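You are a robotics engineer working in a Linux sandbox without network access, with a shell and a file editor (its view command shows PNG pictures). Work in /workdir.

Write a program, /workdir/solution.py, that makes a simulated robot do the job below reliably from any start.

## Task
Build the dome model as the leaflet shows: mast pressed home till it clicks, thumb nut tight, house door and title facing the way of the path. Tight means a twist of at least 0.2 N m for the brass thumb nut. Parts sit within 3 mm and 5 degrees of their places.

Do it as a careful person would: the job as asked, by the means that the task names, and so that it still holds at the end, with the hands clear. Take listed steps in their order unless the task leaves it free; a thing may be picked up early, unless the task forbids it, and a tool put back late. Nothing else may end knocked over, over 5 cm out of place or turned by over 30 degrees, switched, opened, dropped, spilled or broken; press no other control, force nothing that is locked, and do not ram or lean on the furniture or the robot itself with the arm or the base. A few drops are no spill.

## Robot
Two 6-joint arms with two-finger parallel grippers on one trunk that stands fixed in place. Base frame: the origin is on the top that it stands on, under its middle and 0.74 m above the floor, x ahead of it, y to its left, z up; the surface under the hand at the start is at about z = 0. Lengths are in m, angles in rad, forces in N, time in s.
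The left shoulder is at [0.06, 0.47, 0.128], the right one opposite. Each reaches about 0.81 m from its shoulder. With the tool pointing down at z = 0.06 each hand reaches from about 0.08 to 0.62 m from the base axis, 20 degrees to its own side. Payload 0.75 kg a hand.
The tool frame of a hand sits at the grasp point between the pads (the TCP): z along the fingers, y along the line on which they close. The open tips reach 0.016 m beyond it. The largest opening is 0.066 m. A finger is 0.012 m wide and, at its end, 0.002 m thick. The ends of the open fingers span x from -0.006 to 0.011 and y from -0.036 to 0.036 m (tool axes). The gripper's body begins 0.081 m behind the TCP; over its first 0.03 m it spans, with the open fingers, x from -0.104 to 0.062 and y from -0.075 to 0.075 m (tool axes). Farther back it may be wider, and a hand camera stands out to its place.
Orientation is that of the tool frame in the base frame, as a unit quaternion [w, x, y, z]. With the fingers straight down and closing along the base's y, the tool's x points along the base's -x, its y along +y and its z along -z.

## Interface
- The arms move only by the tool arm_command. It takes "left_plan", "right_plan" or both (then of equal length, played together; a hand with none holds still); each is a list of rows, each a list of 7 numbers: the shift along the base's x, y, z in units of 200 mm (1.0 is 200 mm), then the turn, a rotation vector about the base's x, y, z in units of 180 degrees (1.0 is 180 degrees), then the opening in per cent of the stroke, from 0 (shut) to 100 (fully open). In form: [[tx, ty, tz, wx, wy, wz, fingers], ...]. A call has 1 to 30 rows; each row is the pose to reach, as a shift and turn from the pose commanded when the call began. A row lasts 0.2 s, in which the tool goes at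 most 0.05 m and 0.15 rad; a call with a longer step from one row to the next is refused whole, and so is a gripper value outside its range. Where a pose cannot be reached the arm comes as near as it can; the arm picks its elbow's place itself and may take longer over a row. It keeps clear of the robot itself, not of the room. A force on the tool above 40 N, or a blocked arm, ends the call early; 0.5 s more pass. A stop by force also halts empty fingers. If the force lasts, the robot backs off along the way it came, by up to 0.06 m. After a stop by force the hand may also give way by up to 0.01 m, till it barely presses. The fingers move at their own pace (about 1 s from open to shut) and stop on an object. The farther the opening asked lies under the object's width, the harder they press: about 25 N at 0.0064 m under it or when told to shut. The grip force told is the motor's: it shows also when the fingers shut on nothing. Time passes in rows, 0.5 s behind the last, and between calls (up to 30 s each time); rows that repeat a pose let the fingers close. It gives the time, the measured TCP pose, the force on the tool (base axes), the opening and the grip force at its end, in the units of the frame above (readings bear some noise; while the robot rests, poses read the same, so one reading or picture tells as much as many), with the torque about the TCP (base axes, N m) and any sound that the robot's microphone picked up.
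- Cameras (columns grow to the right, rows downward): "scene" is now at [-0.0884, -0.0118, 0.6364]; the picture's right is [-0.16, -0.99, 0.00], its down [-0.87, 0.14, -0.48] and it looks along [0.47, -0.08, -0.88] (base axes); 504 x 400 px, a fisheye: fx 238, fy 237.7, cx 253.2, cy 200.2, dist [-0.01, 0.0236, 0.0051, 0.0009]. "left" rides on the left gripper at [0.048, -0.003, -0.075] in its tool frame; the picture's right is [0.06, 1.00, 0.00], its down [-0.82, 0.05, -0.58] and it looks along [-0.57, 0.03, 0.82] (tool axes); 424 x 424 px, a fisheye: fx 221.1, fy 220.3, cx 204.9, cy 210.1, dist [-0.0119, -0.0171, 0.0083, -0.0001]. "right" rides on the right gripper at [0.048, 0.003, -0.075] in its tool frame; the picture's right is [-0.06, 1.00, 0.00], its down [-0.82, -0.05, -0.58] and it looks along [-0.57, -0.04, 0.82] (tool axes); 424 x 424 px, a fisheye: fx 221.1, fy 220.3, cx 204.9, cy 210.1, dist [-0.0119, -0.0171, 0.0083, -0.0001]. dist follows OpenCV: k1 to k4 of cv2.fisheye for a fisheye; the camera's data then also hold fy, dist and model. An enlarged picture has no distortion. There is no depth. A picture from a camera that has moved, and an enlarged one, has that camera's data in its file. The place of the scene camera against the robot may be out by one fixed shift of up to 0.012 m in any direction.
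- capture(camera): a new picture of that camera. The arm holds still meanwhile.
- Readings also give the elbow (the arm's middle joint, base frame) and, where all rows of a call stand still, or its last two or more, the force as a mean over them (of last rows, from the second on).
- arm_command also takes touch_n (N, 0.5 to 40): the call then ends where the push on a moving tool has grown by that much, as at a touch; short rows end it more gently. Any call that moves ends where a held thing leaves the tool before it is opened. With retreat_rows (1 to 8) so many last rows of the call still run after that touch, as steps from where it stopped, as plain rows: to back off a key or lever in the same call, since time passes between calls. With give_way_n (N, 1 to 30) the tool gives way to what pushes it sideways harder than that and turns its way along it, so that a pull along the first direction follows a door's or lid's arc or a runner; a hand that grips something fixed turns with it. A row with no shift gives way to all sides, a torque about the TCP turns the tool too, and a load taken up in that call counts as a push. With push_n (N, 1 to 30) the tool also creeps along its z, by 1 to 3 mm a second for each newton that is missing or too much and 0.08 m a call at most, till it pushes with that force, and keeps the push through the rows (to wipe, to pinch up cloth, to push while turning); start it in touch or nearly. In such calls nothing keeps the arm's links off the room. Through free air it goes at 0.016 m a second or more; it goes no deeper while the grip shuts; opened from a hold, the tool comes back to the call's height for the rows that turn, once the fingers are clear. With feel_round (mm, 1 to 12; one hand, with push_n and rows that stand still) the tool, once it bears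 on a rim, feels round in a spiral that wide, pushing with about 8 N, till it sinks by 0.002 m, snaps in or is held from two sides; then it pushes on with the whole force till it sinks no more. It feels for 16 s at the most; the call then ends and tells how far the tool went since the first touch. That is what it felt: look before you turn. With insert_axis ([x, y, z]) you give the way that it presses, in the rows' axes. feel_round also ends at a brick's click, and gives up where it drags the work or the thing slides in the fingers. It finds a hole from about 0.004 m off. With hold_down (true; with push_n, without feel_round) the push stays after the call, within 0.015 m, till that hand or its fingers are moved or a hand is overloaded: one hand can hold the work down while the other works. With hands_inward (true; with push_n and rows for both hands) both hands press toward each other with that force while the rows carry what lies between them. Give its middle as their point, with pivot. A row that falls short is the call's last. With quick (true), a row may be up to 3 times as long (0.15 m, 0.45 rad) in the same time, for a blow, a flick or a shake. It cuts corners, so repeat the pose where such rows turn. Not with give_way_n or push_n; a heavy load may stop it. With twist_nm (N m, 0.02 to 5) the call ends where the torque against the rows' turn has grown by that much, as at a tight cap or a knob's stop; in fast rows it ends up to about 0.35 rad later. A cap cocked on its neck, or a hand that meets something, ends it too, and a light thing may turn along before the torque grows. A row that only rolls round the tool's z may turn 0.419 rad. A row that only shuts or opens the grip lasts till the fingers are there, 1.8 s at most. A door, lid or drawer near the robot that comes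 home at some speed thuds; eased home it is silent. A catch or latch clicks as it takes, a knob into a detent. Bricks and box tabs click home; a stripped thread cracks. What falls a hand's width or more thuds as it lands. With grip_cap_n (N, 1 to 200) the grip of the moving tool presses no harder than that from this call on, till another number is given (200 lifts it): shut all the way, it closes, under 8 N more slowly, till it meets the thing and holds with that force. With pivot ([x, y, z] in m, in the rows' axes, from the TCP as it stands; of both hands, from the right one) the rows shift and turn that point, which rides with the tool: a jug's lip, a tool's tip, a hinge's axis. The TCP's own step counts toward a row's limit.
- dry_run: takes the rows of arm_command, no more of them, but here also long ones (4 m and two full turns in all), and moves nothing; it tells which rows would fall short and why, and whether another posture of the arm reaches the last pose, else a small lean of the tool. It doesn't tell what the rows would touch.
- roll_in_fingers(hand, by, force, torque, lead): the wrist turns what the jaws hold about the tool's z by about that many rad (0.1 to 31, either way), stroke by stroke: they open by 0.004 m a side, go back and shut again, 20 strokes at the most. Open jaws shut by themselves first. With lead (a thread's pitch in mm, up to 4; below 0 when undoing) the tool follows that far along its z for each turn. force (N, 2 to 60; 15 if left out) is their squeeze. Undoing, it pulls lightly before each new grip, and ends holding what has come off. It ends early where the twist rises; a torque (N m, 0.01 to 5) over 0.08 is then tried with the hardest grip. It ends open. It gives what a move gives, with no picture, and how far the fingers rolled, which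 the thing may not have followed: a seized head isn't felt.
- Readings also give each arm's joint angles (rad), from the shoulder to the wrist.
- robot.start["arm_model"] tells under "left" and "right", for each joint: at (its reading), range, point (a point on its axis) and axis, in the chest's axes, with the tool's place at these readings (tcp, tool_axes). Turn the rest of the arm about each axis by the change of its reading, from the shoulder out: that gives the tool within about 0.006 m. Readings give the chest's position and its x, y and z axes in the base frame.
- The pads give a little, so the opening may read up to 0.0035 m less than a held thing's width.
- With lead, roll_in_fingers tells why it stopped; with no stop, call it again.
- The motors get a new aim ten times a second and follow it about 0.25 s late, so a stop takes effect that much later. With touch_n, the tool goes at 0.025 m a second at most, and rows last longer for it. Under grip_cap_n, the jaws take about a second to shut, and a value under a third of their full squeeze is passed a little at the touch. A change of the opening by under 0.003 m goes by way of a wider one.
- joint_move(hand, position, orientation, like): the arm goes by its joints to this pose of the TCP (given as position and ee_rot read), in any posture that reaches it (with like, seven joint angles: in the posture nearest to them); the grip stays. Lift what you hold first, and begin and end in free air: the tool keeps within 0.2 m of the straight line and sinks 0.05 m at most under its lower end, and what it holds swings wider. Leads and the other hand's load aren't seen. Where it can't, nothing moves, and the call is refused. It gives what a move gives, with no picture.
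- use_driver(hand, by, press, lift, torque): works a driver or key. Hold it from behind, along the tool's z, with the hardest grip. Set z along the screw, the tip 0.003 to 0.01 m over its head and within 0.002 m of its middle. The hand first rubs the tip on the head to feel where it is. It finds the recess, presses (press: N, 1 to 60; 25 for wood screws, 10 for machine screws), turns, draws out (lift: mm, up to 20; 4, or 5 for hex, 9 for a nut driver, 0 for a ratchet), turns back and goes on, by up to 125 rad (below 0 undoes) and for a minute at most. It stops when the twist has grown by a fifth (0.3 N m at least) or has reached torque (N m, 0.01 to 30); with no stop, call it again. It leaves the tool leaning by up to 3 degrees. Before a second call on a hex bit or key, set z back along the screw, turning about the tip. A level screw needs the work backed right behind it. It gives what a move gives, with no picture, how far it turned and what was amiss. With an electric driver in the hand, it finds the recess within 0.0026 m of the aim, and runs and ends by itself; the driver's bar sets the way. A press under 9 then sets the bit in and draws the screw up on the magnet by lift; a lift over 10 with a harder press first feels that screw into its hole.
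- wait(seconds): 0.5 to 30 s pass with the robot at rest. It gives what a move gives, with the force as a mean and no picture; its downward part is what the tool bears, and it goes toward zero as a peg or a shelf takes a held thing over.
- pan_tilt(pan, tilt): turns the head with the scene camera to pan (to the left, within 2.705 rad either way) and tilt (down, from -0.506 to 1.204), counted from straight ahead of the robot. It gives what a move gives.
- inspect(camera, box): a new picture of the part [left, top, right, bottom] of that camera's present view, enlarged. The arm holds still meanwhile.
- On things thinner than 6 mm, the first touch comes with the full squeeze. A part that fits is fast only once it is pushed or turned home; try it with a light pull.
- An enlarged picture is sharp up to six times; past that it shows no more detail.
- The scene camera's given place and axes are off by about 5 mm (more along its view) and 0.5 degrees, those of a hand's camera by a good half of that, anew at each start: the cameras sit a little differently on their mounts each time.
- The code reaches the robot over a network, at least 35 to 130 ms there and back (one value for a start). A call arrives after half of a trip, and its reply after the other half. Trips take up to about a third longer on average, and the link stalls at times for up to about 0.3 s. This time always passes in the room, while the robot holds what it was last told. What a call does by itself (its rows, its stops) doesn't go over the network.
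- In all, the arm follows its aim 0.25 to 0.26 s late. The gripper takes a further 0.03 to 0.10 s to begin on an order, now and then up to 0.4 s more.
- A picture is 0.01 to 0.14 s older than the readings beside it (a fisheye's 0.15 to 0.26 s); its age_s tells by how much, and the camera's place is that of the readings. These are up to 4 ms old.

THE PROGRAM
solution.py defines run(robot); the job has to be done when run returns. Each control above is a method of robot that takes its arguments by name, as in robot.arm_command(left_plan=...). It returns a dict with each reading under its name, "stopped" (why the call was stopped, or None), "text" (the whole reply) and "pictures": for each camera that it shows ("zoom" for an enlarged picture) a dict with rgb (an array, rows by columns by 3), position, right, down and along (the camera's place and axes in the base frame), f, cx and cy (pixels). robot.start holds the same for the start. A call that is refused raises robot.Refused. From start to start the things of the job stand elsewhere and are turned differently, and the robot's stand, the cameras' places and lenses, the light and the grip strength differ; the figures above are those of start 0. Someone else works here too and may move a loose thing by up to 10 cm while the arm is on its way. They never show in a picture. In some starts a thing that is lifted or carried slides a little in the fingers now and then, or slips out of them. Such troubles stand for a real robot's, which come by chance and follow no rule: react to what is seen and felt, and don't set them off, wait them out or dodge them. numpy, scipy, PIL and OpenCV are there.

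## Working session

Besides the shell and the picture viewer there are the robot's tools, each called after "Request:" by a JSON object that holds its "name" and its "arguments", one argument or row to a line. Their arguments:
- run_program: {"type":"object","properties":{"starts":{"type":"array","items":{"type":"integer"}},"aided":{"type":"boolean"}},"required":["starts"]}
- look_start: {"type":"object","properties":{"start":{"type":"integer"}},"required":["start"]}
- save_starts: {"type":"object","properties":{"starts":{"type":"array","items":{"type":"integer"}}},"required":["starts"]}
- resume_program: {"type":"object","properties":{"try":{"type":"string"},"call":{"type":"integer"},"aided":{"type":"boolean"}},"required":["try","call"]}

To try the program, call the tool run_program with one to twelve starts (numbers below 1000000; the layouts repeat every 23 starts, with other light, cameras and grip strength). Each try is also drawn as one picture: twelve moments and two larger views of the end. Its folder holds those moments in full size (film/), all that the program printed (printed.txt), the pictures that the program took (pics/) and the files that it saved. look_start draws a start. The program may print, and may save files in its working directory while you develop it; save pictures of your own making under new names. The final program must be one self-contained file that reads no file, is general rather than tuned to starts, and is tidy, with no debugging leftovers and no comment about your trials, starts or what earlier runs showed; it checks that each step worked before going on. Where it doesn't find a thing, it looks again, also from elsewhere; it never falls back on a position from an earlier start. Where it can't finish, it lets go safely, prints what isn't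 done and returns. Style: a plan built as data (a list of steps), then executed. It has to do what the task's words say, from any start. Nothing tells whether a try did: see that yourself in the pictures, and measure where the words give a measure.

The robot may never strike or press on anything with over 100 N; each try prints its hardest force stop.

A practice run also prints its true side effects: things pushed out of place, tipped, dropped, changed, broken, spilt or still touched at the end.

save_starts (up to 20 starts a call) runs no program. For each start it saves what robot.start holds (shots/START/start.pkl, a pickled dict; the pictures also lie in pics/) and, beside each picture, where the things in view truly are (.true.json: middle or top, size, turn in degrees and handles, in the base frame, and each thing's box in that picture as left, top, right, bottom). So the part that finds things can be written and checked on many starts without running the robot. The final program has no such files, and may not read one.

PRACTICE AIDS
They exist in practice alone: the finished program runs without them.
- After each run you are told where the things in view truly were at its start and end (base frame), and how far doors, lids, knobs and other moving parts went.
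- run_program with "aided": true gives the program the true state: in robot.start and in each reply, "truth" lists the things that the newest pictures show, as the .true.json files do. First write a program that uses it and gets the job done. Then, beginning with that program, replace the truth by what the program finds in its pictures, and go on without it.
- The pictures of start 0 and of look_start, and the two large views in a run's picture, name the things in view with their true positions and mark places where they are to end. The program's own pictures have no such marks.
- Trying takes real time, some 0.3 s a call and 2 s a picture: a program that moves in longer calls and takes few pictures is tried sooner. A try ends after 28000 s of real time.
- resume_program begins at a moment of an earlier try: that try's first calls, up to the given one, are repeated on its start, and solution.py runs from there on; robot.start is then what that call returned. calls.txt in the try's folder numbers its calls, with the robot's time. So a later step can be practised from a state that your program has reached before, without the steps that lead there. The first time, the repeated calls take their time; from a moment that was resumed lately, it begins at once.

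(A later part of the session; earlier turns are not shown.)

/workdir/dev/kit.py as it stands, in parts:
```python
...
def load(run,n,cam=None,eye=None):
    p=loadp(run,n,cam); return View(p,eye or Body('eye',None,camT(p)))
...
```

Request:
{"name": "run_program", "arguments": {
  "starts": [1,2,4,5,7,8,9,12],
  "aided": true
}}

```text
start 1: the program ran to its end; ended at 1926 s after 1699 calls; force stops 0; side effects: none; picture: runs/026_start1/film.png
truly, at the start (base frame, m): site board middle [0.235, -0.112, 0.018], turned -177.0 degrees; plywood rib middle [0.187, 0.218, 0.074], turned -81.0 degrees; plywood rib middle [0.221, 0.223, 0.074], turned -81.0 degrees; plywood rib middle [0.254, 0.229, 0.074], turned -81.0 degrees; plywood rib middle [0.288, 0.234, 0.074], turned -81.0 degrees; plywood rib middle [0.321, 0.24, 0.074], turned -81.0 degrees; plywood rib middle [0.355, 0.245, 0.074], turned -81.0 degrees; plywood rib middle [0.388, 0.251, 0.074], turned -81.0 degrees; plywood rib middle [0.422, 0.256, 0.074], turned -81.0 degrees; green model tree middle [0.507, 0.382, 0.038], turned -148.0 degrees; green model tree middle [0.395, 0.454, 0.038], turned -3.0 degrees; red model tree middle [0.486, 0.448, 0.038], turned 53.0 degrees; title plate middle [0.185, 0.382, 0.026], turned -94.0 degrees; model house middle [0.439, -0.19, 0.023], turned 98.0 degrees; crown hub middle [0.225, -0.356, 0.009], turned 162.0 degrees; clamp disc middle [0.225, -0.439, 0.004], turned 10.0 degrees
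truly, at the end (base frame, m): site board middle [0.235, -0.113, 0.018], turned -177.0 degrees; plywood rib middle [0.262, -0.17, 0.085], turned -65.0 degrees; plywood rib middle [0.214, -0.172, 0.085], turned -110.0 degrees; plywood rib middle [0.294, -0.134, 0.085], turned -20.0 degrees; plywood rib middle [0.178, -0.14, 0.085], turned -155.0 degrees; plywood rib middle [0.292, -0.086, 0.085], turned 25.0 degrees; plywood rib middle [0.176, -0.092, 0.085], turned 160.0 degrees; plywood rib middle [0.256, -0.054, 0.085], turned 70.0 degrees; plywood rib middle [0.208, -0.056, 0.085], turned 115.0 degrees; green model tree middle [0.366, -0.217, 0.058], turned 72.0 degrees; green model tree middle [0.114, -0.229, 0.058], turned -127.0 degrees; red model tree middle [0.356, 0.003, 0.058], turned -8.0 degrees; title plate middle [0.122, 0.003, 0.037], turned -177.0 degrees; model house middle [0.233, -0.062, 0.043], turned -177.0 degrees; crown hub middle [0.235, -0.113, 0.142], turned -176.0 degrees; clamp disc middle [0.235, -0.113, 0.155], turned 120.0 degrees
The dome model is built.

start 2: the program ran to its end; ended at 1579 s after 1431 calls; force stops 0; side effects: none; picture: runs/026_start2/film.png
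truly, at the start (base frame, m): site board middle [0.284, -0.035, 0.018], turned 176.0 degrees; plywood rib middle [0.201, 0.206, 0.074], turned -90.0 degrees; plywood rib middle [0.235, 0.206, 0.074], turned -90.0 degrees; plywood rib middle [0.269, 0.206, 0.074], turned -90.0 degrees; plywood rib middle [0.303, 0.206, 0.074], turned -90.0 degrees; plywood rib middle [0.337, 0.206, 0.074], turned -90.0 degrees; plywood rib middle [0.371, 0.206, 0.074], turned -90.0 degrees; plywood rib middle [0.405, 0.206, 0.074], turned -90.0 degrees; plywood rib middle [0.439, 0.206, 0.074], turned -90.0 degrees; green model tree middle [0.078, 0.077, 0.038], turned -6.0 degrees; green model tree middle [0.273, 0.435, 0.038], turned -101.0 degrees; red model tree middle [0.508, 0.199, 0.038], turned -9.0 degrees; title plate middle [0.197, 0.329, 0.026], turned -86.0 degrees; model house middle [0.124, -0.295, 0.023], turned -64.0 degrees; crown hub middle [0.198, -0.246, 0.009], turned -89.0 degrees; clamp disc middle [0.247, -0.539, 0.004], turned 143.0 degrees
truly, at the end (base frame, m): site board middle [0.278, -0.044, 0.018], turned 174.0 degrees; plywood rib middle [0.296, -0.104, 0.085], turned -73.0 degrees; plywood rib middle [0.334, -0.074, 0.085], turned -28.0 degrees; plywood rib middle [0.248, -0.099, 0.085], turned -119.0 degrees; plywood rib middle [0.338, -0.026, 0.085], turned 16.0 degrees; plywood rib middle [0.218, -0.062, 0.085], turned -164.0 degrees; plywood rib middle [0.308, 0.011, 0.085], turned 61.0 degrees; plywood rib middle [0.222, -0.014, 0.085], turned 151.0 degrees; plywood rib middle [0.26, 0.016, 0.085], turned 106.0 degrees; green model tree middle [0.392, -0.168, 0.058], turned -136.0 degrees; green model tree middle [0.141, -0.141, 0.058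], turned -176.0 degrees; red model tree middle [0.416, 0.053, 0.058], turned 24.0 degrees; title plate middle [0.183, 0.086, 0.037], turned 174.0 degrees; model house middle [0.283, 0.006, 0.043], turned 174.0 degrees; crown hub middle [0.278, -0.044, 0.142], turned -95.0 degrees; clamp disc middle [0.278, -0.044, 0.155], turned -132.0 degrees
The dome model is built.

start 4: the program ran to its end; ended at 1248 s after 1342 calls; force stops 0; side effects: none; picture: runs/026_start4/film.png
truly, at the start (base frame, m): site board middle [0.325, 0.059, 0.018], turned 9.0 degrees; plywood rib middle [0.178, 0.311, 0.074], turned -91.0 degrees; plywood rib middle [0.212, 0.31, 0.074], turned -91.0 degrees; plywood rib middle [0.246, 0.309, 0.074], turned -91.0 degrees; plywood rib middle [0.28, 0.309, 0.074], turned -91.0 degrees; plywood rib middle [0.314, 0.308, 0.074], turned -91.0 degrees; plywood rib middle [0.348, 0.307, 0.074], turned -91.0 degrees; plywood rib middle [0.382, 0.306, 0.074], turned -91.0 degrees; plywood rib middle [0.416, 0.306, 0.074], turned -91.0 degrees; green model tree middle [0.52, 0.447, 0.038], turned -168.0 degrees; green model tree middle [0.528, 0.286, 0.038], turned -110.0 degrees; red model tree middle [0.345, 0.548, 0.038], turned 68.0 degrees; title plate middle [0.212, 0.425, 0.026], turned -89.0 degrees; model house middle [0.184, -0.262, 0.023], turned 173.0 degrees; crown hub middle [0.216, -0.445, 0.009], turned -85.0 degrees; clamp disc middle [0.095, -0.153, 0.004], turned -61.0 degrees
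truly, at the end (base frame, m): site board middle [0.324, 0.059, 0.018], turned 9.0 degrees; plywood rib middle [0.357, 0.006, 0.085], turned -59.0 degrees; plywood rib middle [0.385, 0.044, 0.085], turned -14.0 degrees; plywood rib middle [0.31, -0.002, 0.085], turned -104.0 degrees; plywood rib middle [0.378, 0.092, 0.085], turned 31.0 degrees; plywood rib middle [0.271, 0.026, 0.085], turned -149.0 degrees; plywood rib middle [0.339, 0.121, 0.085], turned 76.0 degrees; plywood rib middle [0.263, 0.074, 0.085], turned 166.0 degrees; plywood rib middle [0.291, 0.113, 0.085], turned 121.0 degrees; green model tree middle [0.52, 0.447, 0.038], turned -168.0 degrees; green model tree middle [0.528, 0.286, 0.038], turned -110.0 degrees; red model tree middle [0.345, 0.548, 0.038], turned 68.0 degrees; title plate middle [0.212, 0.425, 0.026], turned -89.0 degrees; model house middle [0.331, 0.01, 0.043], turned 9.0 degrees; crown hub middle [0.324, 0.059, 0.142], turned -171.0 degrees; clamp disc middle [0.325, 0.059, 0.155], turned -45.0 degrees
Stopped: the left arm was stopped: out of reach. Not done: nut, ring, red tree, green tree 1, green tree 2, title.

start 5: the program ran to its end; ended at 1107 s after 1118 calls; force stops 0; side effects: none; picture: runs/026_start5/film.png
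truly, at the start (base frame, m): site board middle [0.321, 0.022, 0.018], turned -1.0 degrees; plywood rib middle [0.249, 0.251, 0.074], turned -85.0 degrees; plywood rib middle [0.283, 0.255, 0.074], turned -85.0 degrees; plywood rib middle [0.317, 0.258, 0.074], turned -85.0 degrees; plywood rib middle [0.351, 0.261, 0.074], turned -85.0 degrees; plywood rib middle [0.385, 0.264, 0.074], turned -85.0 degrees; plywood rib middle [0.418, 0.267, 0.074], turned -85.0 degrees; plywood rib middle [0.452, 0.27, 0.074], turned -85.0 degrees; plywood rib middle [0.486, 0.274, 0.074], turned -85.0 degrees; green model tree middle [0.553, 0.329, 0.038], turned -159.0 degrees; green model tree middle [0.155, 0.278, 0.038], turned -154.0 degrees; red model tree middle [0.412, 0.445, 0.038], turned 147.0 degrees; title plate middle [0.25, 0.385, 0.026], turned -90.0 degrees; model house middle [0.1, -0.139, 0.023], turned -67.0 degrees; crown hub middle [0.162, -0.307, 0.009], turned 18.0 degrees; clamp disc middle [0.273, -0.166, 0.004], turned 179.0 degrees
truly, at the end (base frame, m): site board middle [0.306, 0.04, 0.018], turned -2.0 degrees; plywood rib middle [0.328, -0.019, 0.085], turned -70.0 degrees; plywood rib middle [0.363, 0.014, 0.085], turned -25.0 degrees; plywood rib middle [0.28, -0.017, 0.085], turned -115.0 degrees; plywood rib middle [0.365, 0.062, 0.085], turned 20.0 degrees; plywood rib middle [0.247, 0.018, 0.085], turned -159.0 degrees; plywood rib middle [0.332, 0.097, 0.085], turned 65.0 degrees; plywood rib middle [0.249, 0.066, 0.085], turned 155.0 degrees; plywood rib middle [0.284, 0.099, 0.085], turned 110.0 degrees; green model tree middle [0.553, 0.329, 0.038], turned -159.0 degrees; green model tree middle [0.155, 0.278, 0.038], turned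 -154.0 degrees; red model tree middle [0.412, 0.445, 0.038], turned 147.0 degrees; title plate middle [0.25, 0.384, 0.026], turned -90.0 degrees; model house middle [0.305, -0.01, 0.043], turned -2.0 degrees; crown hub middle [0.306, 0.04, 0.142], turned -92.0 degrees; clamp disc middle [0.305, 0.041, 0.155], turned -93.0 degrees
Stopped: the left arm was stopped: out of reach. Not done: nut, ring, red tree, green tree 1, green tree 2, title.

start 7: the program ran to its end; ended at 1187 s after 1182 calls; force stops 0; side effects: none; picture: runs/026_start7/film.png
truly, at the start (base frame, m): site board middle [0.268, 0.003, 0.018], turned -90.0 degrees; plywood rib middle [0.233, 0.263, 0.074], turned -95.0 degrees; plywood rib middle [0.267, 0.261, 0.074], turned -95.0 degrees; plywood rib middle [0.301, 0.258, 0.074], turned -95.0 degrees; plywood rib middle [0.335, 0.255, 0.074], turned -95.0 degrees; plywood rib middle [0.369, 0.252, 0.074], turned -95.0 degrees; plywood rib middle [0.402, 0.249, 0.074], turned -95.0 degrees; plywood rib middle [0.436, 0.246, 0.074], turned -95.0 degrees; plywood rib middle [0.47, 0.244, 0.074], turned -95.0 degrees; green model tree middle [0.043, 0.081, 0.038], turned 60.0 degrees; green model tree middle [0.312, 0.491, 0.038], turned 105.0 degrees; red model tree middle [0.555, 0.414, 0.038], turned 129.0 degrees; title plate middle [0.243, 0.378, 0.026], turned -87.0 degrees; model house middle [0.476, -0.023, 0.023], turned 7.0 degrees; crown hub middle [0.243, -0.525, 0.009], turned -64.0 degrees; clamp disc middle [0.225, -0.263, 0.004], turned 151.0 degrees
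truly, at the end (base frame, m): site board middle [0.267, 0.004, 0.018], turned -90.0 degrees; plywood rib middle [0.291, -0.055, 0.086], turned -67.0 degrees; plywood rib middle [0.326, -0.02, 0.086], turned -22.0 degrees; plywood rib middle [0.241, -0.055, 0.086], turned -112.0 degrees; plywood rib middle [0.325, 0.029, 0.086], turned 23.0 degrees; plywood rib middle [0.207, -0.019, 0.086], turned -157.0 degrees; plywood rib middle [0.291, 0.063, 0.086], turned 67.0 degrees; plywood rib middle [0.209, 0.03, 0.086], turned 158.0 degrees; plywood rib middle [0.243, 0.063, 0.086], turned 112.0 degrees; green model tree middle [0.043, 0.081, 0.038], turned 60.0 degrees; green model tree middle [0.312, 0.491, 0.038], turned 105.0 degrees; red model tree middle [0.555, 0.414, 0.038], turned 129.0 degrees; title plate middle [0.244, 0.376, 0.026], turned -87.0 degrees; model house middle [0.217, 0.004, 0.043], turned -90.0 degrees; crown hub middle [0.266, 0.007, 0.143], turned -93.0 degrees; clamp disc middle [0.266, 0.008, 0.156], turned 148.0 degrees
Stopped: the left arm was stopped: out of reach. Not done: nut, ring, red tree, green tree 1, green tree 2, title.

start 8: the program ran to its end; ended at 1073 s after 983 calls; force stops 0; side effects: none; picture: runs/026_start8/film.png
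truly, at the start (base frame, m): site board middle [0.234, 0.056, 0.018], turned -96.0 degrees; plywood rib middle [0.188, 0.297, 0.074], turned -87.0 degrees; plywood rib middle [0.222, 0.298, 0.074], turned -87.0 degrees; plywood rib middle [0.256, 0.3, 0.074], turned -87.0 degrees; plywood rib middle [0.29, 0.301, 0.074], turned -87.0 degrees; plywood rib middle [0.323, 0.303, 0.074], turned -87.0 degrees; plywood rib middle [0.358, 0.304, 0.074], turned -87.0 degrees; plywood rib middle [0.392, 0.306, 0.074], turned -87.0 degrees; plywood rib middle [0.426, 0.307, 0.074], turned -87.0 degrees; green model tree middle [0.323, 0.298, 0.047], turned 90.0 degrees; green model tree middle [0.388, 0.518, 0.038], turned 67.0 degrees; red model tree middle [0.356, 0.46, 0.047], turned 110.0 degrees; title plate middle [0.2, 0.435, 0.026], turned -90.0 degrees; model house middle [0.444, 0.033, 0.023], turned 118.0 degrees; crown hub middle [0.129, -0.17, 0.009], turned -165.0 degrees; clamp disc middle [0.142, -0.261, 0.004], turned -34.0 degrees
truly, at the end (base frame, m): site board middle [0.233, 0.056, 0.018], turned -96.0 degrees; plywood rib middle [0.251, -0.005, 0.085], turned -74.0 degrees; plywood rib middle [0.289, 0.026, 0.085], turned -29.0 degrees; plywood rib middle [0.203, 0.0, 0.085], turned -119.0 degrees; plywood rib middle [0.294, 0.073, 0.085], turned 16.0 degrees; plywood rib middle [0.173, 0.038, 0.085], turned -164.0 degrees; plywood rib middle [0.264, 0.111, 0.085], turned 61.0 degrees; plywood rib middle [0.178, 0.086, 0.085], turned 151.0 degrees; plywood rib middle [0.215, 0.116, 0.085], turned 106.0 degrees; green model tree middle [0.319, 0.28, 0.039], turned 92.0 degrees; green model tree middle [0.388, 0.518, 0.038], turned 67.0 degrees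; red model tree middle [0.355, 0.46, 0.047], turned 110.0 degrees; title plate middle [0.199, 0.435, 0.026], turned -90.0 degrees; model house middle [0.184, 0.061, 0.043], turned -96.0 degrees; crown hub middle [0.234, 0.056, 0.142], turned -95.0 degrees; clamp disc middle [0.233, 0.056, 0.155], turned 16.0 degrees
Stopped: the left arm was stopped: out of reach. Not done: nut, ring, red tree, green tree 1, green tree 2, title.

start 9: the program ran to its end; ended at 1580 s after 1466 calls; force stops 0; side effects: none; picture: runs/026_start9/film.png
truly, at the start (base frame, m): site board middle [0.267, 0.01, 0.018], turned -178.0 degrees; plywood rib middle [0.24, 0.255, 0.074], turned -85.0 degrees; plywood rib middle [0.274, 0.258, 0.074], turned -85.0 degrees; plywood rib middle [0.308, 0.261, 0.074], turned -85.0 degrees; plywood rib middle [0.342, 0.264, 0.074], turned -85.0 degrees; plywood rib middle [0.375, 0.266, 0.074], turned -85.0 degrees; plywood rib middle [0.409, 0.269, 0.074], turned -85.0 degrees; plywood rib middle [0.443, 0.272, 0.074], turned -85.0 degrees; plywood rib middle [0.477, 0.275, 0.074], turned -85.0 degrees; green model tree middle [0.195, 0.405, 0.017], turned 67.0 degrees; green model tree middle [0.216, 0.491, 0.038], turned -57.0 degrees; red model tree middle [0.48, 0.456, 0.038], turned 101.0 degrees; title plate middle [0.25, 0.385, 0.026], turned -90.0 degrees; model house middle [0.124, -0.21, 0.023], turned 92.0 degrees; crown hub middle [0.215, -0.207, 0.009], turned 108.0 degrees; clamp disc middle [0.294, -0.255, 0.004], turned -174.0 degrees
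truly, at the end (base frame, m): site board middle [0.259, 0.0, 0.018], turned 177.0 degrees; plywood rib middle [0.281, -0.059, 0.085], turned -70.0 degrees; plywood rib middle [0.316, -0.026, 0.085], turned -25.0 degrees; plywood rib middle [0.233, -0.057, 0.085], turned -115.0 degrees; plywood rib middle [0.318, 0.022, 0.085], turned 20.0 degrees; plywood rib middle [0.2, -0.021, 0.085], turned -160.0 degrees; plywood rib middle [0.286, 0.058, 0.085], turned 65.0 degrees; plywood rib middle [0.202, 0.027, 0.085], turned 154.0 degrees; plywood rib middle [0.237, 0.06, 0.085], turned 110.0 degrees; green model tree middle [0.128, -0.104, 0.058], turned 148.0 degrees; green model tree middle [0.38, -0.116, 0.058], turned -173.0 degrees; red model tree middle [0.39, 0.106, 0.058], turned 67.0 degrees; title plate middle [0.157, 0.125, 0.037], turned 178.0 degrees; model house middle [0.261, 0.051, 0.043], turned 178.0 degrees; crown hub middle [0.259, 0.001, 0.142], turned 178.0 degrees; clamp disc middle [0.258, 0.001, 0.155], turned -139.0 degrees
The dome model is built.

start 12: the program ran to its end; ended at 1922 s after 1831 calls; force stops 0; side effects: none; picture: runs/026_start12/film.png
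truly, at the start (base frame, m): site board middle [0.313, -0.052, 0.018], turned -98.0 degrees; plywood rib middle [0.277, 0.225, 0.074], turned -94.0 degrees; plywood rib middle [0.311, 0.223, 0.074], turned -94.0 degrees; plywood rib middle [0.345, 0.22, 0.074], turned -94.0 degrees; plywood rib middle [0.379, 0.218, 0.074], turned -94.0 degrees; plywood rib middle [0.413, 0.216, 0.074], turned -94.0 degrees; plywood rib middle [0.447, 0.213, 0.074], turned -94.0 degrees; plywood rib middle [0.481, 0.211, 0.074], turned -94.0 degrees; plywood rib middle [0.515, 0.208, 0.074], turned -94.0 degrees; green model tree middle [0.178, 0.395, 0.038], turned -12.0 degrees; green model tree middle [0.469, 0.412, 0.038], turned 170.0 degrees; red model tree middle [0.401, 0.367, 0.047], turned -80.0 degrees; title plate middle [0.25, 0.335, 0.026], turned -90.0 degrees; model house middle [0.308, -0.284, 0.023], turned 101.0 degrees; crown hub middle [0.237, -0.283, 0.009], turned 93.0 degrees; clamp disc middle [0.175, -0.377, 0.004], turned -159.0 degrees
truly, at the end (base frame, m): site board middle [0.308, -0.057, 0.018], turned -100.0 degrees; plywood rib middle [0.322, -0.118, 0.085], turned -78.0 degrees; plywood rib middle [0.361, -0.091, 0.085], turned -33.0 degrees; plywood rib middle [0.274, -0.11, 0.085], turned -123.0 degrees; plywood rib middle [0.369, -0.043, 0.085], turned 12.0 degrees; plywood rib middle [0.246, -0.07, 0.085], turned -168.0 degrees; plywood rib middle [0.342, -0.004, 0.085], turned 57.0 degrees; plywood rib middle [0.255, -0.023, 0.085], turned 147.0 degrees; plywood rib middle [0.294, 0.005, 0.085], turned 102.0 degrees; green model tree middle [0.395, -0.2, 0.058], turned 69.0 degrees; green model tree middle [0.439, 0.048, 0.058],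 turned 110.0 degrees; red model tree middle [0.22, 0.086, 0.058], turned -130.0 degrees; title plate middle [0.171, -0.141, 0.037], turned -101.0 degrees; model house middle [0.259, -0.048, 0.043], turned -100.0 degrees; crown hub middle [0.308, -0.057, 0.142], turned 80.0 degrees; clamp disc middle [0.307, -0.057, 0.155], turned -42.0 degrees
The dome model is built.
```

```bash
cd /workdir; for s in 4 5 7 8; do python dev/tr.py 26:$s | grep -n -A3 ' nut ' | cut -c1-700 | head -4; echo; done
```

```text
26:811 nut 4.39 r0r0@2 l0l0 L0.7 L0.6 C21>0.0/1.1 shut26.5 L4.4 L0.8 C7>-0.9/1.0 lower(0.7,z-0.7,0.1d) check(1.1,z-0.7,0.3d)
27:975 nut 4.97 r20r20@7 l0l0 L2.4 L2.1 L0.8 C16>-0.1/0.8 shut26.1 F1021(0.48) F1025(0.42) L2.7 L4.2 L5.9 L7.6 L2.7 C7>-0.6/2.4 F1037(0.45) lower(1.4,z-0.4,1.4d) F1043!(0.38) F1043!(0.37) |1043 TROUBLE the nut is not where it was
28:1060 nut 0.9 l0l0 L1.0 L2.4 L0.2 C17>-0.3/0.8 shut26.1 L3.4 L2.1T L0.4 C15>6.9/0.7 lower(0.2,z6.8,1.0d) N6.6(h0.2,25) N6.5(h0.2,25) |1113 left hand out of reach, approached as far as the arm can: row 3 (row 3: joint 6 at its end (1 is at the shoulder); short by 0.001 m and 0.157 rad) |1113 TROUBLE the left arm was stopped: out of reach
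29:1128 nut 0.67 l1l0 L3.4 L3.5 L0.1 C20>0.8/0.8 shut25.7 N6.1(h0.2,26) N6.1(h0.1,26) |1157 left hand out of reach, approached as far as the arm can: row 2 (row 2: joint 6 at its end (1 is at the shoulder); short by 0.001 m and 0.175 rad) |1157 TROUBLE the left arm was stopped: out of reach

16:705 nut inf  |705 TROUBLE no grasp takes the nut to its place
17:718 nut inf 
18:730 nut 5.34 r0r0@2 l0l0
19:742 nut 4.6 r10r10@2 l0l0

15:700 nut 5.34 r0r0@3 l0l0 F705(0.56) F709(0.55) L1.9 L1.7 L0.2 C17>0.4/0.5 shut26.4 L5.7T L0.3T L0.5 C4>-2.4/0.9 lower(1.3,z-3.4,0.5d) check(1.7,z-3.8,0.4d)
16:799 nut 8.85 r45r45@9 l0l0 L4.3 L2.7 L0.9 C17>-0.2/1.5 shut26.3 L3.4 L4.3 L0.9 C3>0.3/2.1 lower(2.2,z0.1,0.5d) check(2.3,z0.1,0.6d)
17:848 nut 1.38 l0l0 L2.2 L4.6 L2.2 L1.7 L1.4 C17>0.3/1.7 shut26.4 L1.1 L4.0 L0.9T L0.1 C16>7.1/0.6 lower(0.5,z6.8,0.2d) N6.9(h1.3,27) N6.8(h1.3,26) |904 left hand out of reach, approached as far as the arm can: row 1 (row 1: joint 6 at its end (1 is at the shoulder); short by 0.001 m and 0.279 rad) |904 TROUBLE the left arm was stopped: out of reach
18:919 nut 2.17 l0l0 L3.7 L7.4 L1.1 C18>-0.6/0.9 shut26.4 N6.4(h0.8,26) N6.3(h0.9,26) |948 heard: pop |949 left hand out of reach, approached as far as the arm can: row 2 (row 2: joint 6 at its end (1 is at the shoulder); short by 0.001 m and 0.157 rad) |949 TROUBLE the left arm was stopped: out of reach

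15:686 nut 5.44 r20r20@6 l0l0 L1.8 L0.4 C22>-0.7/0.7 shut26.3 |709 TROUBLE no clear way for the right arm {green tree 2 0.55/0.55} {green tree 2 0.55/0.55} {green tree 2 0.54/0.55} {green tree 2 0.53/0.54}
16:726 nut 5.02 r36r20@7 l0l0 |726 TROUBLE no clear way for the right arm F735!(0.58) {green tree 2 0.53/0.55} {green tree 2 0.54/0.54} {green tree 2 0.55/0.55} {green tree 2 0.53/0.53}
17:740 nut 8.75 r36r20@3 l10l10@12 l0l0 L4.3 L0.9 C8>-0.0/2.4 lower(2.4,z-0.1,1.8d) check(3.1,z0.1,0.7d)
18:767 nut 4.6 l10l10@11 l0l0 F777!(0.00) F777!(0.01) |777 TROUBLE the nut is not where it was F788!(0.00) F791!(0.53) {nut 0.89/0.71} {green tree 2 0.53/0.55} {green tree 2 0.54/0.54} {green tree 2 0.54/0.56} {green tree 2 0.56/0.53}
```

```bash
cd /workdir; cat > dev/lg.py <<'EOF'
"""lg.py RUN:START from to side: joint log"""
import pickle,sys,glob,numpy as np
np.set_printoptions(precision=2,suppress=True,linewidth=200)
r,s=sys.argv[1].split(':'); d=glob.glob(f'/workdir/runs/{int(r):03d}_start{s}')[0]; log=pickle.load(open(d+'/log.pkl','rb'))[0]; side=sys.argv[4]
for n,name,k,rep in log:
    if int(sys.argv[2])<=n<=int(sys.argv[3]) and 'left_position' in rep:
        p=k.get(side+'_plan'); print(n,name[:5],len(p) if p else '',np.array(p[-1])*[200,200,200,180,180,180,1] if p else '',np.array(rep[side+'_joint angles'])[[0,1,3,4,5,6]],np.array(rep[side+'_position'])*1000,rep[side+'_wrist_force'],rep[side+'_finger_gap'])
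EOF
python dev/lg.py 26:4 1098 1114 left; python dev/lg.py 26:7 893 904 left; python -c "
import pickle; s=pickle.load(open('/workdir/runs/026_start4/start.pkl','rb')); print([s['arm_model'][k]['range'] for k in ('left','right')])"
```

```text
1098 arm_c 1 [ 0.05 -0.19 -3.    0.   -0.   -0.    0.  ] [ 1.02  0.46  1.06 -0.04  1.6   1.65] [326.   58.4 184.1] [6.2, -7.4, 4.6] 0.0261
1099 arm_c 1 [ 0.03 -0.15 -3.    0.   -0.   -0.    0.  ] [ 1.02  0.46  1.07 -0.04  1.59  1.65] [326.   58.5 184. ] [5.7, -6.0, 5.6] 0.0261
1106 arm_c 5 [ 0.    0.    0.    0.45 -0.12 -6.86  0.  ] [ 1.02  0.46  1.07 -0.04  1.59  1.55] [326.   58.4 184. ] [3.4, -5.4, 3.2] 0.0261
1110 arm_c 7 [ -0.     0.    -0.18   4.31  -1.17 -65.85   0.  ] [ 1.02  0.46  1.07 -0.04  1.59  0.39] [326.   58.1 183.9] [3.4, -3.4, 1.2] 0.0261
1111 arm_c 7 [ -0.     0.    -0.19   4.49  -1.21 -68.6    0.  ] [ 1.02  0.46  1.07 -0.04  1.58 -0.81] [325.7  58.1 183.7] [3.4, -4.5, 2.4] 0.0257
1112 arm_c 7 [ -0.     0.    -0.19   4.49  -1.21 -68.6    0.  ] [ 1.02  0.46  1.08 -0.05  1.58 -2.01] [325.7  58.1 183.7] [2.3, -3.4, 0.8] 0.0257
1113 arm_c 7 [ -0.     0.    -0.19   4.49  -1.21 -68.6    0.  ] [ 1.02  0.45  1.08 -0.05  1.58 -3.05] [325.7  58.1 183.5] [2.6, -4.1, 2.4] 0.0257
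1114 arm_c 3 [ 0.    0.    0.    0.    0.    0.   60.15] [ 1.02  0.45  1.08 -0.05  1.58 -3.06] [324.8  58.5 183.4] [1.3, -1.5, 0.7] 0.0398
898 arm_c 5 [ 0.    0.    0.   -0.04 -0.18 -6.87  0.  ] [ 1.14  0.56  0.89  0.02  1.7  -0.54] [270.3   9.7 187.9] [4.4, -7.7, 4.2] 0.0264
902 arm_c 7 [  0.    -0.    -0.19  -0.41  -1.84 -68.73   0.  ] [ 1.14  0.56  0.89  0.01  1.7  -1.74] [270.6   9.6 187.9] [0.5, -1.7, -2.7] 0.0264
903 arm_c 7 [  0.    -0.    -0.19  -0.41  -1.84 -68.73   0.  ] [ 1.14  0.56  0.89  0.02  1.69 -2.94] [270.5   9.2 187.7] [1.8, -3.1, -1.9] 0.0264
904 arm_c 7 [  0.    -0.    -0.19  -0.41  -1.84 -68.73   0.  ] [ 1.14  0.56  0.89  0.02  1.69 -3.05] [270.4   9.3 187.8] [-1.5, 2.5, -5.7] 0.0264
[[[-3.05433, 3.05433], [-1.81514, 1.22173], [0.0, 0.0], [0.03491, 3.10669], [-3.05433, 3.05433], [-1.8326, 2.19911], [-3.05433, 3.05433]], [[-3.05433, 3.05433], [-1.81514, 1.22173], [0.0, 0.0], [0.03491, 3.10669], [-3.05433, 3.05433], [-1.8326, 2.19911], [-3.05433, 3.05433]]]
```

```bash
cd /workdir; for s in 1 2 9 12; do python dev/tr.py 26:$s | grep -E '==|TROUBLE|!|heard: [^sc]|\|[0-9]+ [a-z]+ hand' | sed -E 's/ L[0-9.]+T?//g; s/ N[-0-9.]+\([^)]*\)//g; s/ W[-0-9.]+:[0-9]+( |$)/ /g' | cut -c1-520; done
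```

```text
== 026_start1
27 house 0.08 r10r10 F33!(0.06) F33!(0.16) |33 TROUBLE the house is not where it was F43!(0.11) {house 0.89/0.82}
== 026_start2
== 026_start9
== 026_start12
```

View /workdir/runs/026_start1/film.png

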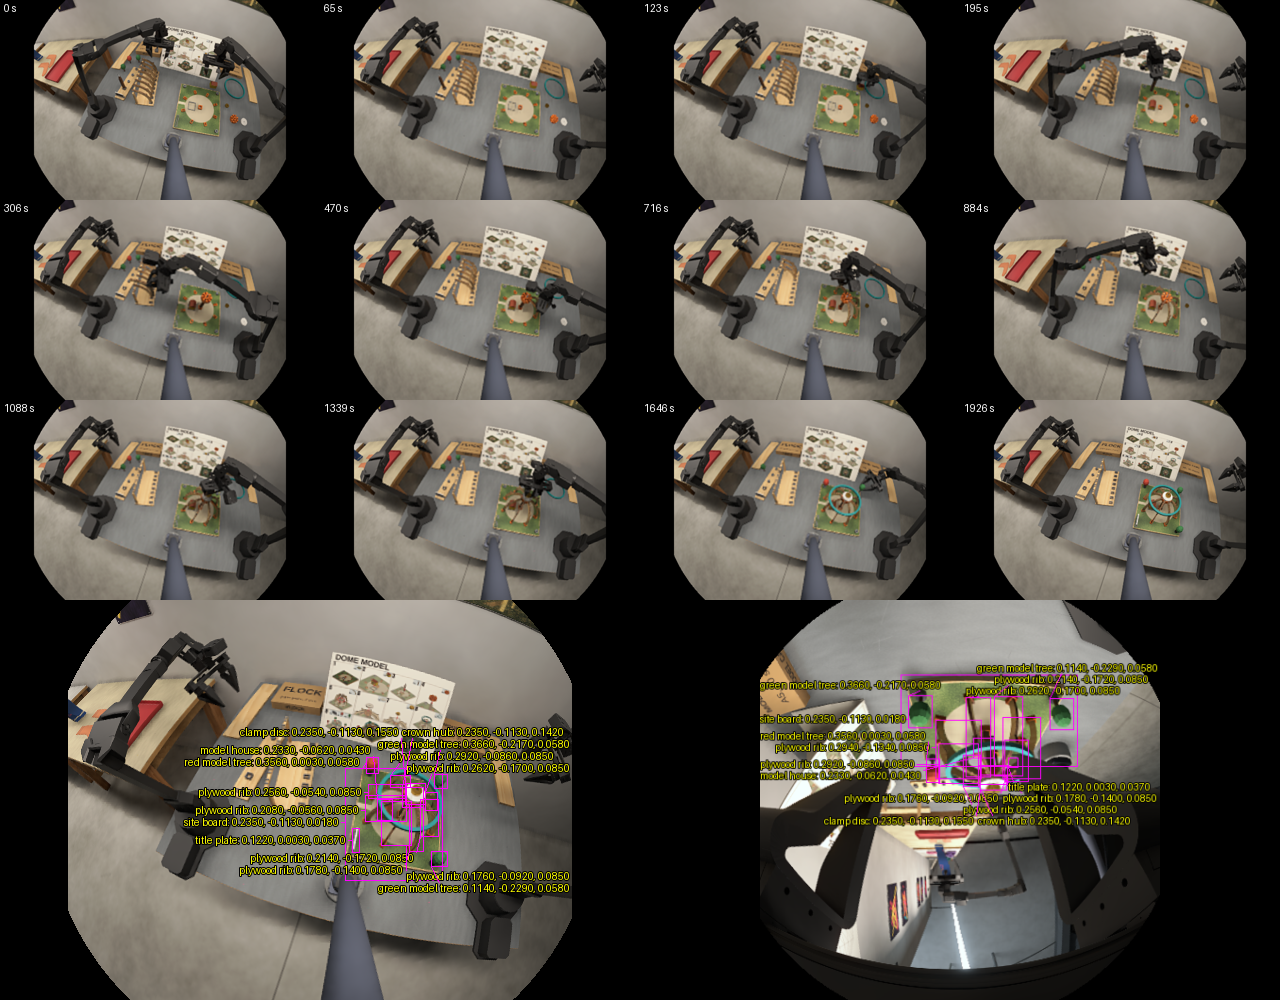

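```bash
cd /workdir; for s in 1 2 9 12; do python dev/tr.py 26:$s | grep -E '^[0-9]+ (nut|ring|red|green|title)' | sed -E 's/ L[0-9.]+T?//g; s/ N[-0-9.]+\([^)]*\)//g; s/ W[-0-9.]+:[0-9]+( |$)/ /g; s/ C[-0-9>.]+\/[0-9.]+//g; s/ shut[0-9.]+//; s/lower\([^)]*\)//; s/ +/ /g' | cut -c1-330; echo; done
```

```text
842 nut 0.82 r0r0 lower(0.4,z6.5,0.5d) shut25.9 F936(0.57) shut25.9 F969(0.58) shut25.9 shut25.9 shut25.9 shut25.9 shut25.9 W0.06:8,12,13,15,23,17,15,7,17 shut26.3 F1160(0.59) W0.04:14,5,15,19,17,13,8,20,20 shut26.3 W0.05:0,12,12,10,17,18,18,15,24 shut26.3 W0.09:6,2,18,20,6,11,17,27,28 check(0.3,z0.1,0.5d)
1229 ring 0.76 r0r0 check(0.7,z-0.4,0.1d)
1279 red tree 0.07 l10l10 check(1.0,z0.1,0.1d)
1335 green tree 1 5.85 l45l45@39 r45r45 check(3.7,z-0.4,1.4d)
1385 green tree 1 1.62 r30r60 check(0.3,z0.1,0.3d)
1446 green tree 2 5.85 l45l45@38 r45r45 check(4.0,z-0.5,2.2d)
1503 green tree 2 1.74 r30r60 G23 check(0.4,z0.1,0.5d)
1591 title 5.06 l30l30@23 r10r10 check(1.1,z0.5,0.6d)
1642 title 0.67 r10r10 check(0.7,z-0.4,0.7d) |1699 real 2369 cpu 165

801 nut 0.75 r0r0 shut25.9 F878(0.59) shut25.5 F911(0.56) shut25.5 shut25.9 F961(0.57) shut25.9 F977(0.58) shut25.9 F993(0.58) shut25.9 W0.07:6,8,13,16,19,24,24,20,11 shut26.3 W0.11:4,20,25,24,6,14,18,29,42 shut25.5 F1103(0.57) W0.06:0,30,5,19,25,44,21,21,25 check(0.4,z0.3,0.3d)
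1116 ring 0.78 r0r0 check(1.1,z-0.4,0.1d)
1166 red tree 0.15 l10l10 check(0.9,z0.3,0.2d)
1219 green tree 1 0.31 r20r20 check(0.5,z0.3,0.5d)
1276 green tree 2 0.3 l20l20 check(0.8,z0.1,0.2d)
1332 title 3.29 l10l10@59 l10l10 check(5.6,z0.3,1.1d)
1380 title 0.13 l10l10 check(0.7,z-0.1,0.5d) |1431 real 2112 cpu 142

676 nut 1.79 r0r0 shut25.8 shut25.8 shut25.9 F806(0.59) shut25.9 F841(0.59) shut26.1 shut26.2 shut26.2 W0.00:11,9,8,9,13,18,12,16,23 shut25.4 W0.05:0,0,23,24,28,32,31,25,14 shut25.6 W0.08:0,29,14,13,20,32,45,3,18 check(0.1,z0.5,1.0d)
983 ring 0.77 r0r0 check(1.1,z-0.3,0.1d)
1033 red tree 0.0 l0l0 check(1.5,z0.3,0.3d)
1095 green tree 1 2.2 l10l10@2 r0r0 check(1.3,z0.3,0.3d)
1151 green tree 1 0.0 r0r0 check(0.9,z0.2,0.3d)
1205 green tree 2 4.87 l0l0@42 r30r60 check(2.1,z1.4,0.7d)
1260 green tree 2 4.76 l0l0@65 r30r60 check(3.2,z1.7,0.9d)
1309 green tree 2 1.98 r31r60 G23 check(0.1,z0.1,0.2d)
1364 title 1.75 l10l10 check(2.0,z0.2,0.9d)
1415 title 0.16 l10l10 check(0.8,z-0.2,0.9d) |1466 real 2055 cpu 146

887 nut 4.57 r10r10@6 r0r0 F920(0.52) check(0.5,z-0.3,1.5d)
940 nut 0.83 r0r0 shut25.6 shut25.8 shut26.0 shut26.0 shut26.2 shut26.2 shut26.2 W0.05:5,1,3,1,5,6,11,10,14 shut26.2 W0.05:0,0,12,18,22,15,15,26,30 shut26.2 W0.06:0,0,13,16,30,26,32,22,19 shut25.6 W0.05:0,0,28,28,21,25,32,42,17 check(0.2,z-0.1,0.5d)
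1241 ring 0.75 r0r0 check(0.9,z-0.6,0.1d)
1291 red tree 0.0 l0l0 check(0.4,z0.4,0.3d)
1381 green tree 1 8.92 l10l10@2 l60l30@43 r30r60 check(0.7,z0.5,0.6d)
1436 green tree 1 5.93 l59l30@79 r45r45 check(2.5,z-0.0,0.7d)
1488 green tree 1 1.6 r45r45 check(1.4,z-0.5,0.4d)
1544 green tree 2 0.07 l10l10 lower(0.6,z0.2,1.2d) check(0.4,z0.2,0.0d)
1620 title 3.56 l10l10@25 r20r20 check(2.2,z0.1,1.9d)
1691 title 3.31 l0l0@11 r20r20 check(1.8,z-0.1,0.6d)
1775 title 0.93 r20r20 G20 check(0.5,z-0.5,1.0d) |1831 real 2385 cpu 162
```

```bash
cd /workdir; cat > dev/bd.py <<'EOF'
import pickle,sys,glob,re,numpy as np
for a in sys.argv[1:]:
    r,s=a.split(':'); d=glob.glob(f'/workdir/runs/{int(r):03d}_start{s}')[0]; fits=pickle.load(open(d+'/log.pkl','rb'))[1]; last={}; out=a
    for f in fits:
        for n in ('board','rack','holder'):
            if n in f['poses']:
                T=f['poses'][n]; v=np.array([T[0,3]*1000,T[1,3]*1000,np.degrees(np.arctan2(T[1,0],T[0,0]))*3])
                if n in last: dv=v-last[n]; dv[2]=(dv[2]+540)%1080-540
                if n not in last or np.abs(dv).max()>4:
                    if n in last: out+=f" {max(f['ns'])}:{n[0]}({f['wanted'][0]}){dv[0]:.0f},{dv[1]:.0f},{dv[2]/3:.1f}"
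                    last[n]=v
    print(out)
EOF
python dev/bd.py 26:2 26:9 26:12 26:1 26:7; python dev/tr.py 26:8 686 790 -v | grep -v -E 'leg|find green' | cut -c1-170 | head -40
```

```text
26:2 1082:b(nut)-4,-5,-1.1 1122:b(ring)-3,-3,-1.3
26:9 818:b(nut)-2,-5,-0.5 966:b(nut)-2,-4,-1.1 983:b(nut)-5,-1,-2.7
26:12 965:r(nut)-4,1,0.5 1241:b(nut)-5,-5,-2.1
26:1 389:b(rib 3)-0,5,-0.1 409:b(rib 3)0,-4,0.1
26:7
== 026_start8
686 plan nut 5.44 [(0, 'r', 45, 20), (6, 'r', 45, 20), (6, 'l', 1, 0), (1, 'l', 1, 0)]
691 fit [689, 690, 691] nut:0.90 board:0.89 | left hand[0.2 -0. 0.2 0. 0. -0. ] right hand[-0.3 -0.3 -0.1 0. -0.1 0. ] nut[-0.1 0.6 -0.7 -0.1 0.4 -0.3] board[-1.1 -0.2 0.
695 fit [693, 694, 695] nut:0.89 board:0.89 | left hand[-0. -0. 0.2 0. -0. 0. ] right hand[-0.2 -0.1 -0.1 -0. -0.1 0. ] nut[0.1 -0.3 -0.3 -0.1 0.3 -0.4] board[0.4 -0.2 0.
695 line 17.6 [-1.6 -0.7 -0.6] [-1. 1. -0.3] 
696 line 4.5 [0.3 0.3 0.1] [-1.1 0.7 -0.5] 
697 creep 21.6 [0.6 -0.2 0.2] 0.1 [0.3, 0.0, 2.5]
698 creep 18.2 [-0.1 0.4 -0. ] 0.0 [-1.0, 0.8, 1.9]
699 creep 15.6 [-0.3 0.2 -0.1] 0.4 [0.0, -0.2, 2.2]
700 creep 12.4 [0.1 -0.5 0. ] 0.1 [-1.3, 0.5, 2.8]
701 creep 9.2 [0.1 0.4 0. ] 0.0 [0.4, 0.3, 3.3]
702 creep 5.9 [0.6 0.4 0.2] 0.0 [-0.1, -0.4, 2.5]
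703 creep 2.7 [-0.6 0.2 -0.2] 0.0 [-0.4, 0.7, 2.6]
704 creep 1.3 [-0.2 0.2 -0.1] 1.3 [-0.8, 0.4, 2.4]
705 creep -0.7 [0.3 -0.1 0.1] 0.6 [-0.4, 0.7, 2.1]
705 near nut [-0.3 -0.1 -0.8 1.1 -0.6 0.8]
706 shut nut 26.3 [0]
709 plan nut 5.01 [(0, 'r', 76, 20), (6, 'r', 76, 20), (6, 'l', 0, 0), (1, 'l', 0, 0)]
709 TROUBLE no clear way for the right arm
714 fit [714] board:0.96 mast:0.59 rib 1:0.89 rib 2:0.87 rib 3:0.91 rib 4:0.79 rib 5:0.92 rib 6:0.88 rib 7:0.93 rib 8:0.89 house:0.85 hub:0.68 disc:0.83 | board[0.4 0.6 -
715 fit [715] rack:0.93 | 
716 fit [716] holder:0.94 title:0.83 | 
717 fit [717] leaflet:0.93 | leaflet[-0.2 0.1 0.1 -0.1 -0.2 -0.2]
718 fit [718] ring:0.94 | ring[0.1 0. 0.1 0. 0. -0.1]
719 fit [719] red tree:0.73 | red tree[-1.2 -0.1 0.2 -0.2 0.1 -0.6]
720 fit [720] green tree 1:0.66 | green tree 1[0.1 -0.2 -0. -0.1 -0. 1.6]
726 plan nut 5.02 [(0, 'r', 76, 36), (7, 'r', 76, 20), (7, 'l', 1, 0), (1, 'l', 1, 0)]
726 TROUBLE no clear way for the right arm
728 fit [728] board:0.94 mast:0.56 rib 1:0.90 rib 2:0.87 rib 3:0.93 rib 4:0.77 rib 5:0.93 rib 6:0.88 rib 7:0.92 rib 8:0.89 house:0.88 hub:0.61 disc:0.84 | board[-0.1 -0. 
729 fit [729] rack:0.92 | 
730 fit [730] holder:0.94 title:0.83 | 
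731 fit [731] leaflet:0.92 | leaflet[-0.1 -0.1 0.1 -0. -0.1 -0. ]
732 fit [732] ring:0.94 | ring[-0. 0. 0. 0. -0. -0.1]
733 fit [733] red tree:0.75 | red tree[-0.3 -0.2 0.2 -0.1 0.1 0.3]
734 fit [734] green tree 1:0.69 | green tree 1[0. -0. -0. -0.1 -0. 1. ]
735 fit [735] MISSED green tree 2:0.58 | green tree 2[-0.1 -0.2 -0.2 -0.1 -0.1 0.4]
740 plan nut 8.75 [(0, 'r', 76, 36), (3, 'r', 76, 20), (3, 'l', 5, 10), (12, 'l', 5, 10), (12, 'l', 0, 0), (1, 'l', 0, 0)]
746 fit [744, 745, 746] nut:0.91 board:0.92 rack:0.00 | left hand[0.3 0. -0.1 -0. -0. -0. ] right hand[-0.2 -1.2 -1.2 0.1 -0.2 0.1] nut[-1.1 -0.1 0.9 0.2 -0.1 -0.1] board
750 fit [748, 749, 750] nut:0.92 board:0.90 rack:0.00 | left hand[-0.1 0. -0. 0. 0. -0. ] right hand[0. -0.3 -0.1 0.1 -0.1 0. ] nut[0.2 -0. -0.2 0.2 0. -0.1] board[0. -0.
750 line 15.2 [-4.3 -0.5 0. ] [-0.5 0.3 0.8] 
```

```bash
cd /workdir; cat dev/res.py dev/e10.py; python dev/tr.py 26:5 700 830 -v | grep -v -E 'leg|creep|line| fit \[[0-9]+\] ' | cut -c1-200 | head -24
```

```text
"""res.py RUN:START CALL -> dev/state.py : the builder's state after the fit whose last picture is CALL"""
from sh import *
import base64,zlib
d=rundir(sys.argv[1]); n=int(sys.argv[2]); L,F,X=logof(d)
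f=[f for f in F if max(f['ns'])<=n][-1]; print('state of call',max(f['ns']))
st=pickle.load(open(d+'/start.pkl','rb'))
if 'state' in st: mounts=st['state']['mounts']; st=st['state']['start']
else:
    b=Builder(Fake(st)); mounts=[a.camera.eye.T for a in b.rig.arms]
    st={k:v for k,v in st.items() if k not in('truth','text')}; st['pictures']={c:{**p,'rgb':p['rgb']*0} for c,p in st['pictures'].items()}
P=f['poses']
if 'parents' not in f:
    near=lambda a,b,r:np.linalg.norm((P[a]-P[b])[:2,3])<r
    f['parents']={k:(('mast' if k in('hub','disc') else 'board') if k not in('board','ring','nut') and near(k,'board',.12) else 'holder' if k in('title','mast') else 'rack' if k[:3]=='rib' else None,k=='mast') for k in P}
    f['scene_eye']=f['eyes'][1]
S=dict(start=st,mounts=mounts,f={k:f.get(k) for k in('poses','parents','scene_eye','hands','covs','grasps')})
def plain(x):
    if isinstance(x,np.ndarray): return ('A',x.shape,str(x.dtype),x.tobytes())
    if isinstance(x,dict): return {k:plain(v) for k,v in x.items()}
    if isinstance(x,(list,tuple)): return [plain(v) for v in x]
    return x.item() if isinstance(x,np.generic) else x
open('state.py','w').write(f'''
import base64,zlib
def unplain(x):
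    if isinstance(x,tuple): return np.frombuffer(x[3],x[2]).reshape(x[1]).copy()
    if isinstance(x,dict): return {{k:unplain(v) for k,v in x.items()}}
    return [unplain(v) for v in x] if isinstance(x,list) else x
STATE=unplain(pickle.loads(zlib.decompress(base64.b64decode({base64.b64encode(zlib.compress(pickle.dumps(plain(S))))!r}))))
def resumed(robot,fn):
    class R:
        start={{**STATE['start'],'state':STATE}}; Refused=robot.Refused
        def __getattr__(s,k): return getattr(robot,k)
    def g(b):
        f=STATE['f']; rig=b.rig; b.surveyed=True; rig.camera.eye.T=f['scene_eye']
        for i,(a,m,h) in enumerate(zip(rig.arms,STATE['mounts'],f['hands'])):
            a.camera.eye.T=m; a.errors=h[2]; a.hand.T=h[0]
            a.cov=f['covs'][i] if f['covs'] else block_diag(a.cov[:9,:9]*0.01,PLAY)
        for k,T in f['poses'].items(): t=b.things[k]; t.parent,t.T,t.known=None,T,True
        for k,(p,fast) in f['parents'].items():
            if k not in f['poses']: continue
            t=b.things[k]; t.fast=fast
            if p and p.endswith('hand'):
                i=p.startswith('right'); a=rig.arms[i]; t.attach(a.hand); a.held=t; a.opening=0.0; a.grasp=Grasp(*f['grasps'][i])
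            elif p: t.attach(b.things[p])
        rig.call('wait',seconds=0.5)
        for a in rig.arms:
            if not a.held: a.opening=min(STROKE,a.gap)
        fn(b)
    guarded(R(),g)
''')

def run(robot):
    def f(b):
        for step in PLAN[12:]:
            t=b.carry_out(step)
            if t: print('stopped',step.part,t); break
        b.clear_hands()
    resumed(robot,f)
== 026_start5
705 fit [703, 704, 705] disc:0.91 mast:0.88 board:0.91 rack:0.89 | left hand[-0.3 -0.2 -0.2 -0. 0. -0. ] right hand[0.4 0.1 0.4 -0. 0.1 0. ] disc[-0.1 -0. -0. -0. -0.4 0. ] mast[-0. 0. -0. -0. -0. -0.
705 check disc [-0.6 -0.5 0.2 0.1]
705 plan nut inf []
705 TROUBLE no grasp takes the nut to its place
718 plan nut inf []
730 plan nut 5.34 [(0, 'r', 38, 0), (2, 'r', 38, 0), (2, 'l', 0, 0), (1, 'l', 0, 0)]
742 plan nut 4.6 [(0, 'r', 40, 10), (2, 'r', 40, 10), (2, 'l', 0, 0), (1, 'l', 0, 0)]
742 plan nut inf []
742 plan nut inf []
742 plan nut inf []
742 plan nut inf []
742 slides [(np.float64(4.9), 'board', array([-16.6, 17.3, -0. ]), 'left'), (np.float64(5.7), 'board', array([17.3, 16.6, 0. ]), 'left'), (np.float64(inf), 'board', array([-17.3, -16.6, -0. ]), 'right
747 fit [745, 746, 747] board:0.94 rack:0.91 holder:0.60 | left hand[-0.8 -0. -0.2 0. -0.2 0. ] right hand[0.5 -0.3 0.1 -0. 0.1 -0. ] board[0.3 -0.4 0. 0. 0. -0. ]
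751 fit [749, 750, 751] board:0.94 rack:0.90 holder:0.64 | left hand[0.2 -0.3 0. -0. -0. 0.1] right hand[-0.3 -0.1 0.4 0. 0. -0. ] board[0. -0. -0. 0. 0. 0.]
760 near board [0.4 0.5 -0.2 -0. -0.4 0.1]
761 shut board 19.8 [0]
790 plan nut 4.58 [(0, 'r', 40, 10), (2, 'r', 40, 10), (2, 'l', 1, 0), (1, 'l', 1, 0)]
795 fit [793, 794, 795] nut:0.84 board:0.91 | left hand[-0.1 -0. -0.1 0.2 -0.4 -0. ] right hand[0.2 -0.3 -0. -0. 0.1 0. ] nut[0.3 -0.1 -0.6 0.1 -0.1 -0.2] board[-0. -0.3 0. 0. -0. 0.1]
799 fit [797, 798, 799] nut:0.70 board:0.91 | left hand[0.1 -0.2 0.2 0. 0.1 0. ] right hand[0.1 -0.1 0. -0. 0.1 -0. ] nut[0.2 -0.1 -0.5 0.2 -0. 0.1] board[0. 0. 0. -0. 0. -0.]
809 near nut [-0.6 -0.1 -0.8 -0.4 -0.1 -0.3]
810 shut nut 25.6 [0]
816 plan nut 4.49 [(0, 'r', 76, 10), (2, 'r', 76, 10), (2, 'l', 0, 0), (1, 'l', 0, 0)]
822 fit [820, 821, 822] nut:0.75 board:0.90 | left hand[0.1 -0. -0.1 -0.1 -0.1 -0. ] right hand[-0.1 0.5 0.2 -0.1 0.2 0.1] nut[0.2 0.3 0.1 0.1 -0.1 -0. ] board[0. 0.2 0. 0. 0. 0.1]
```

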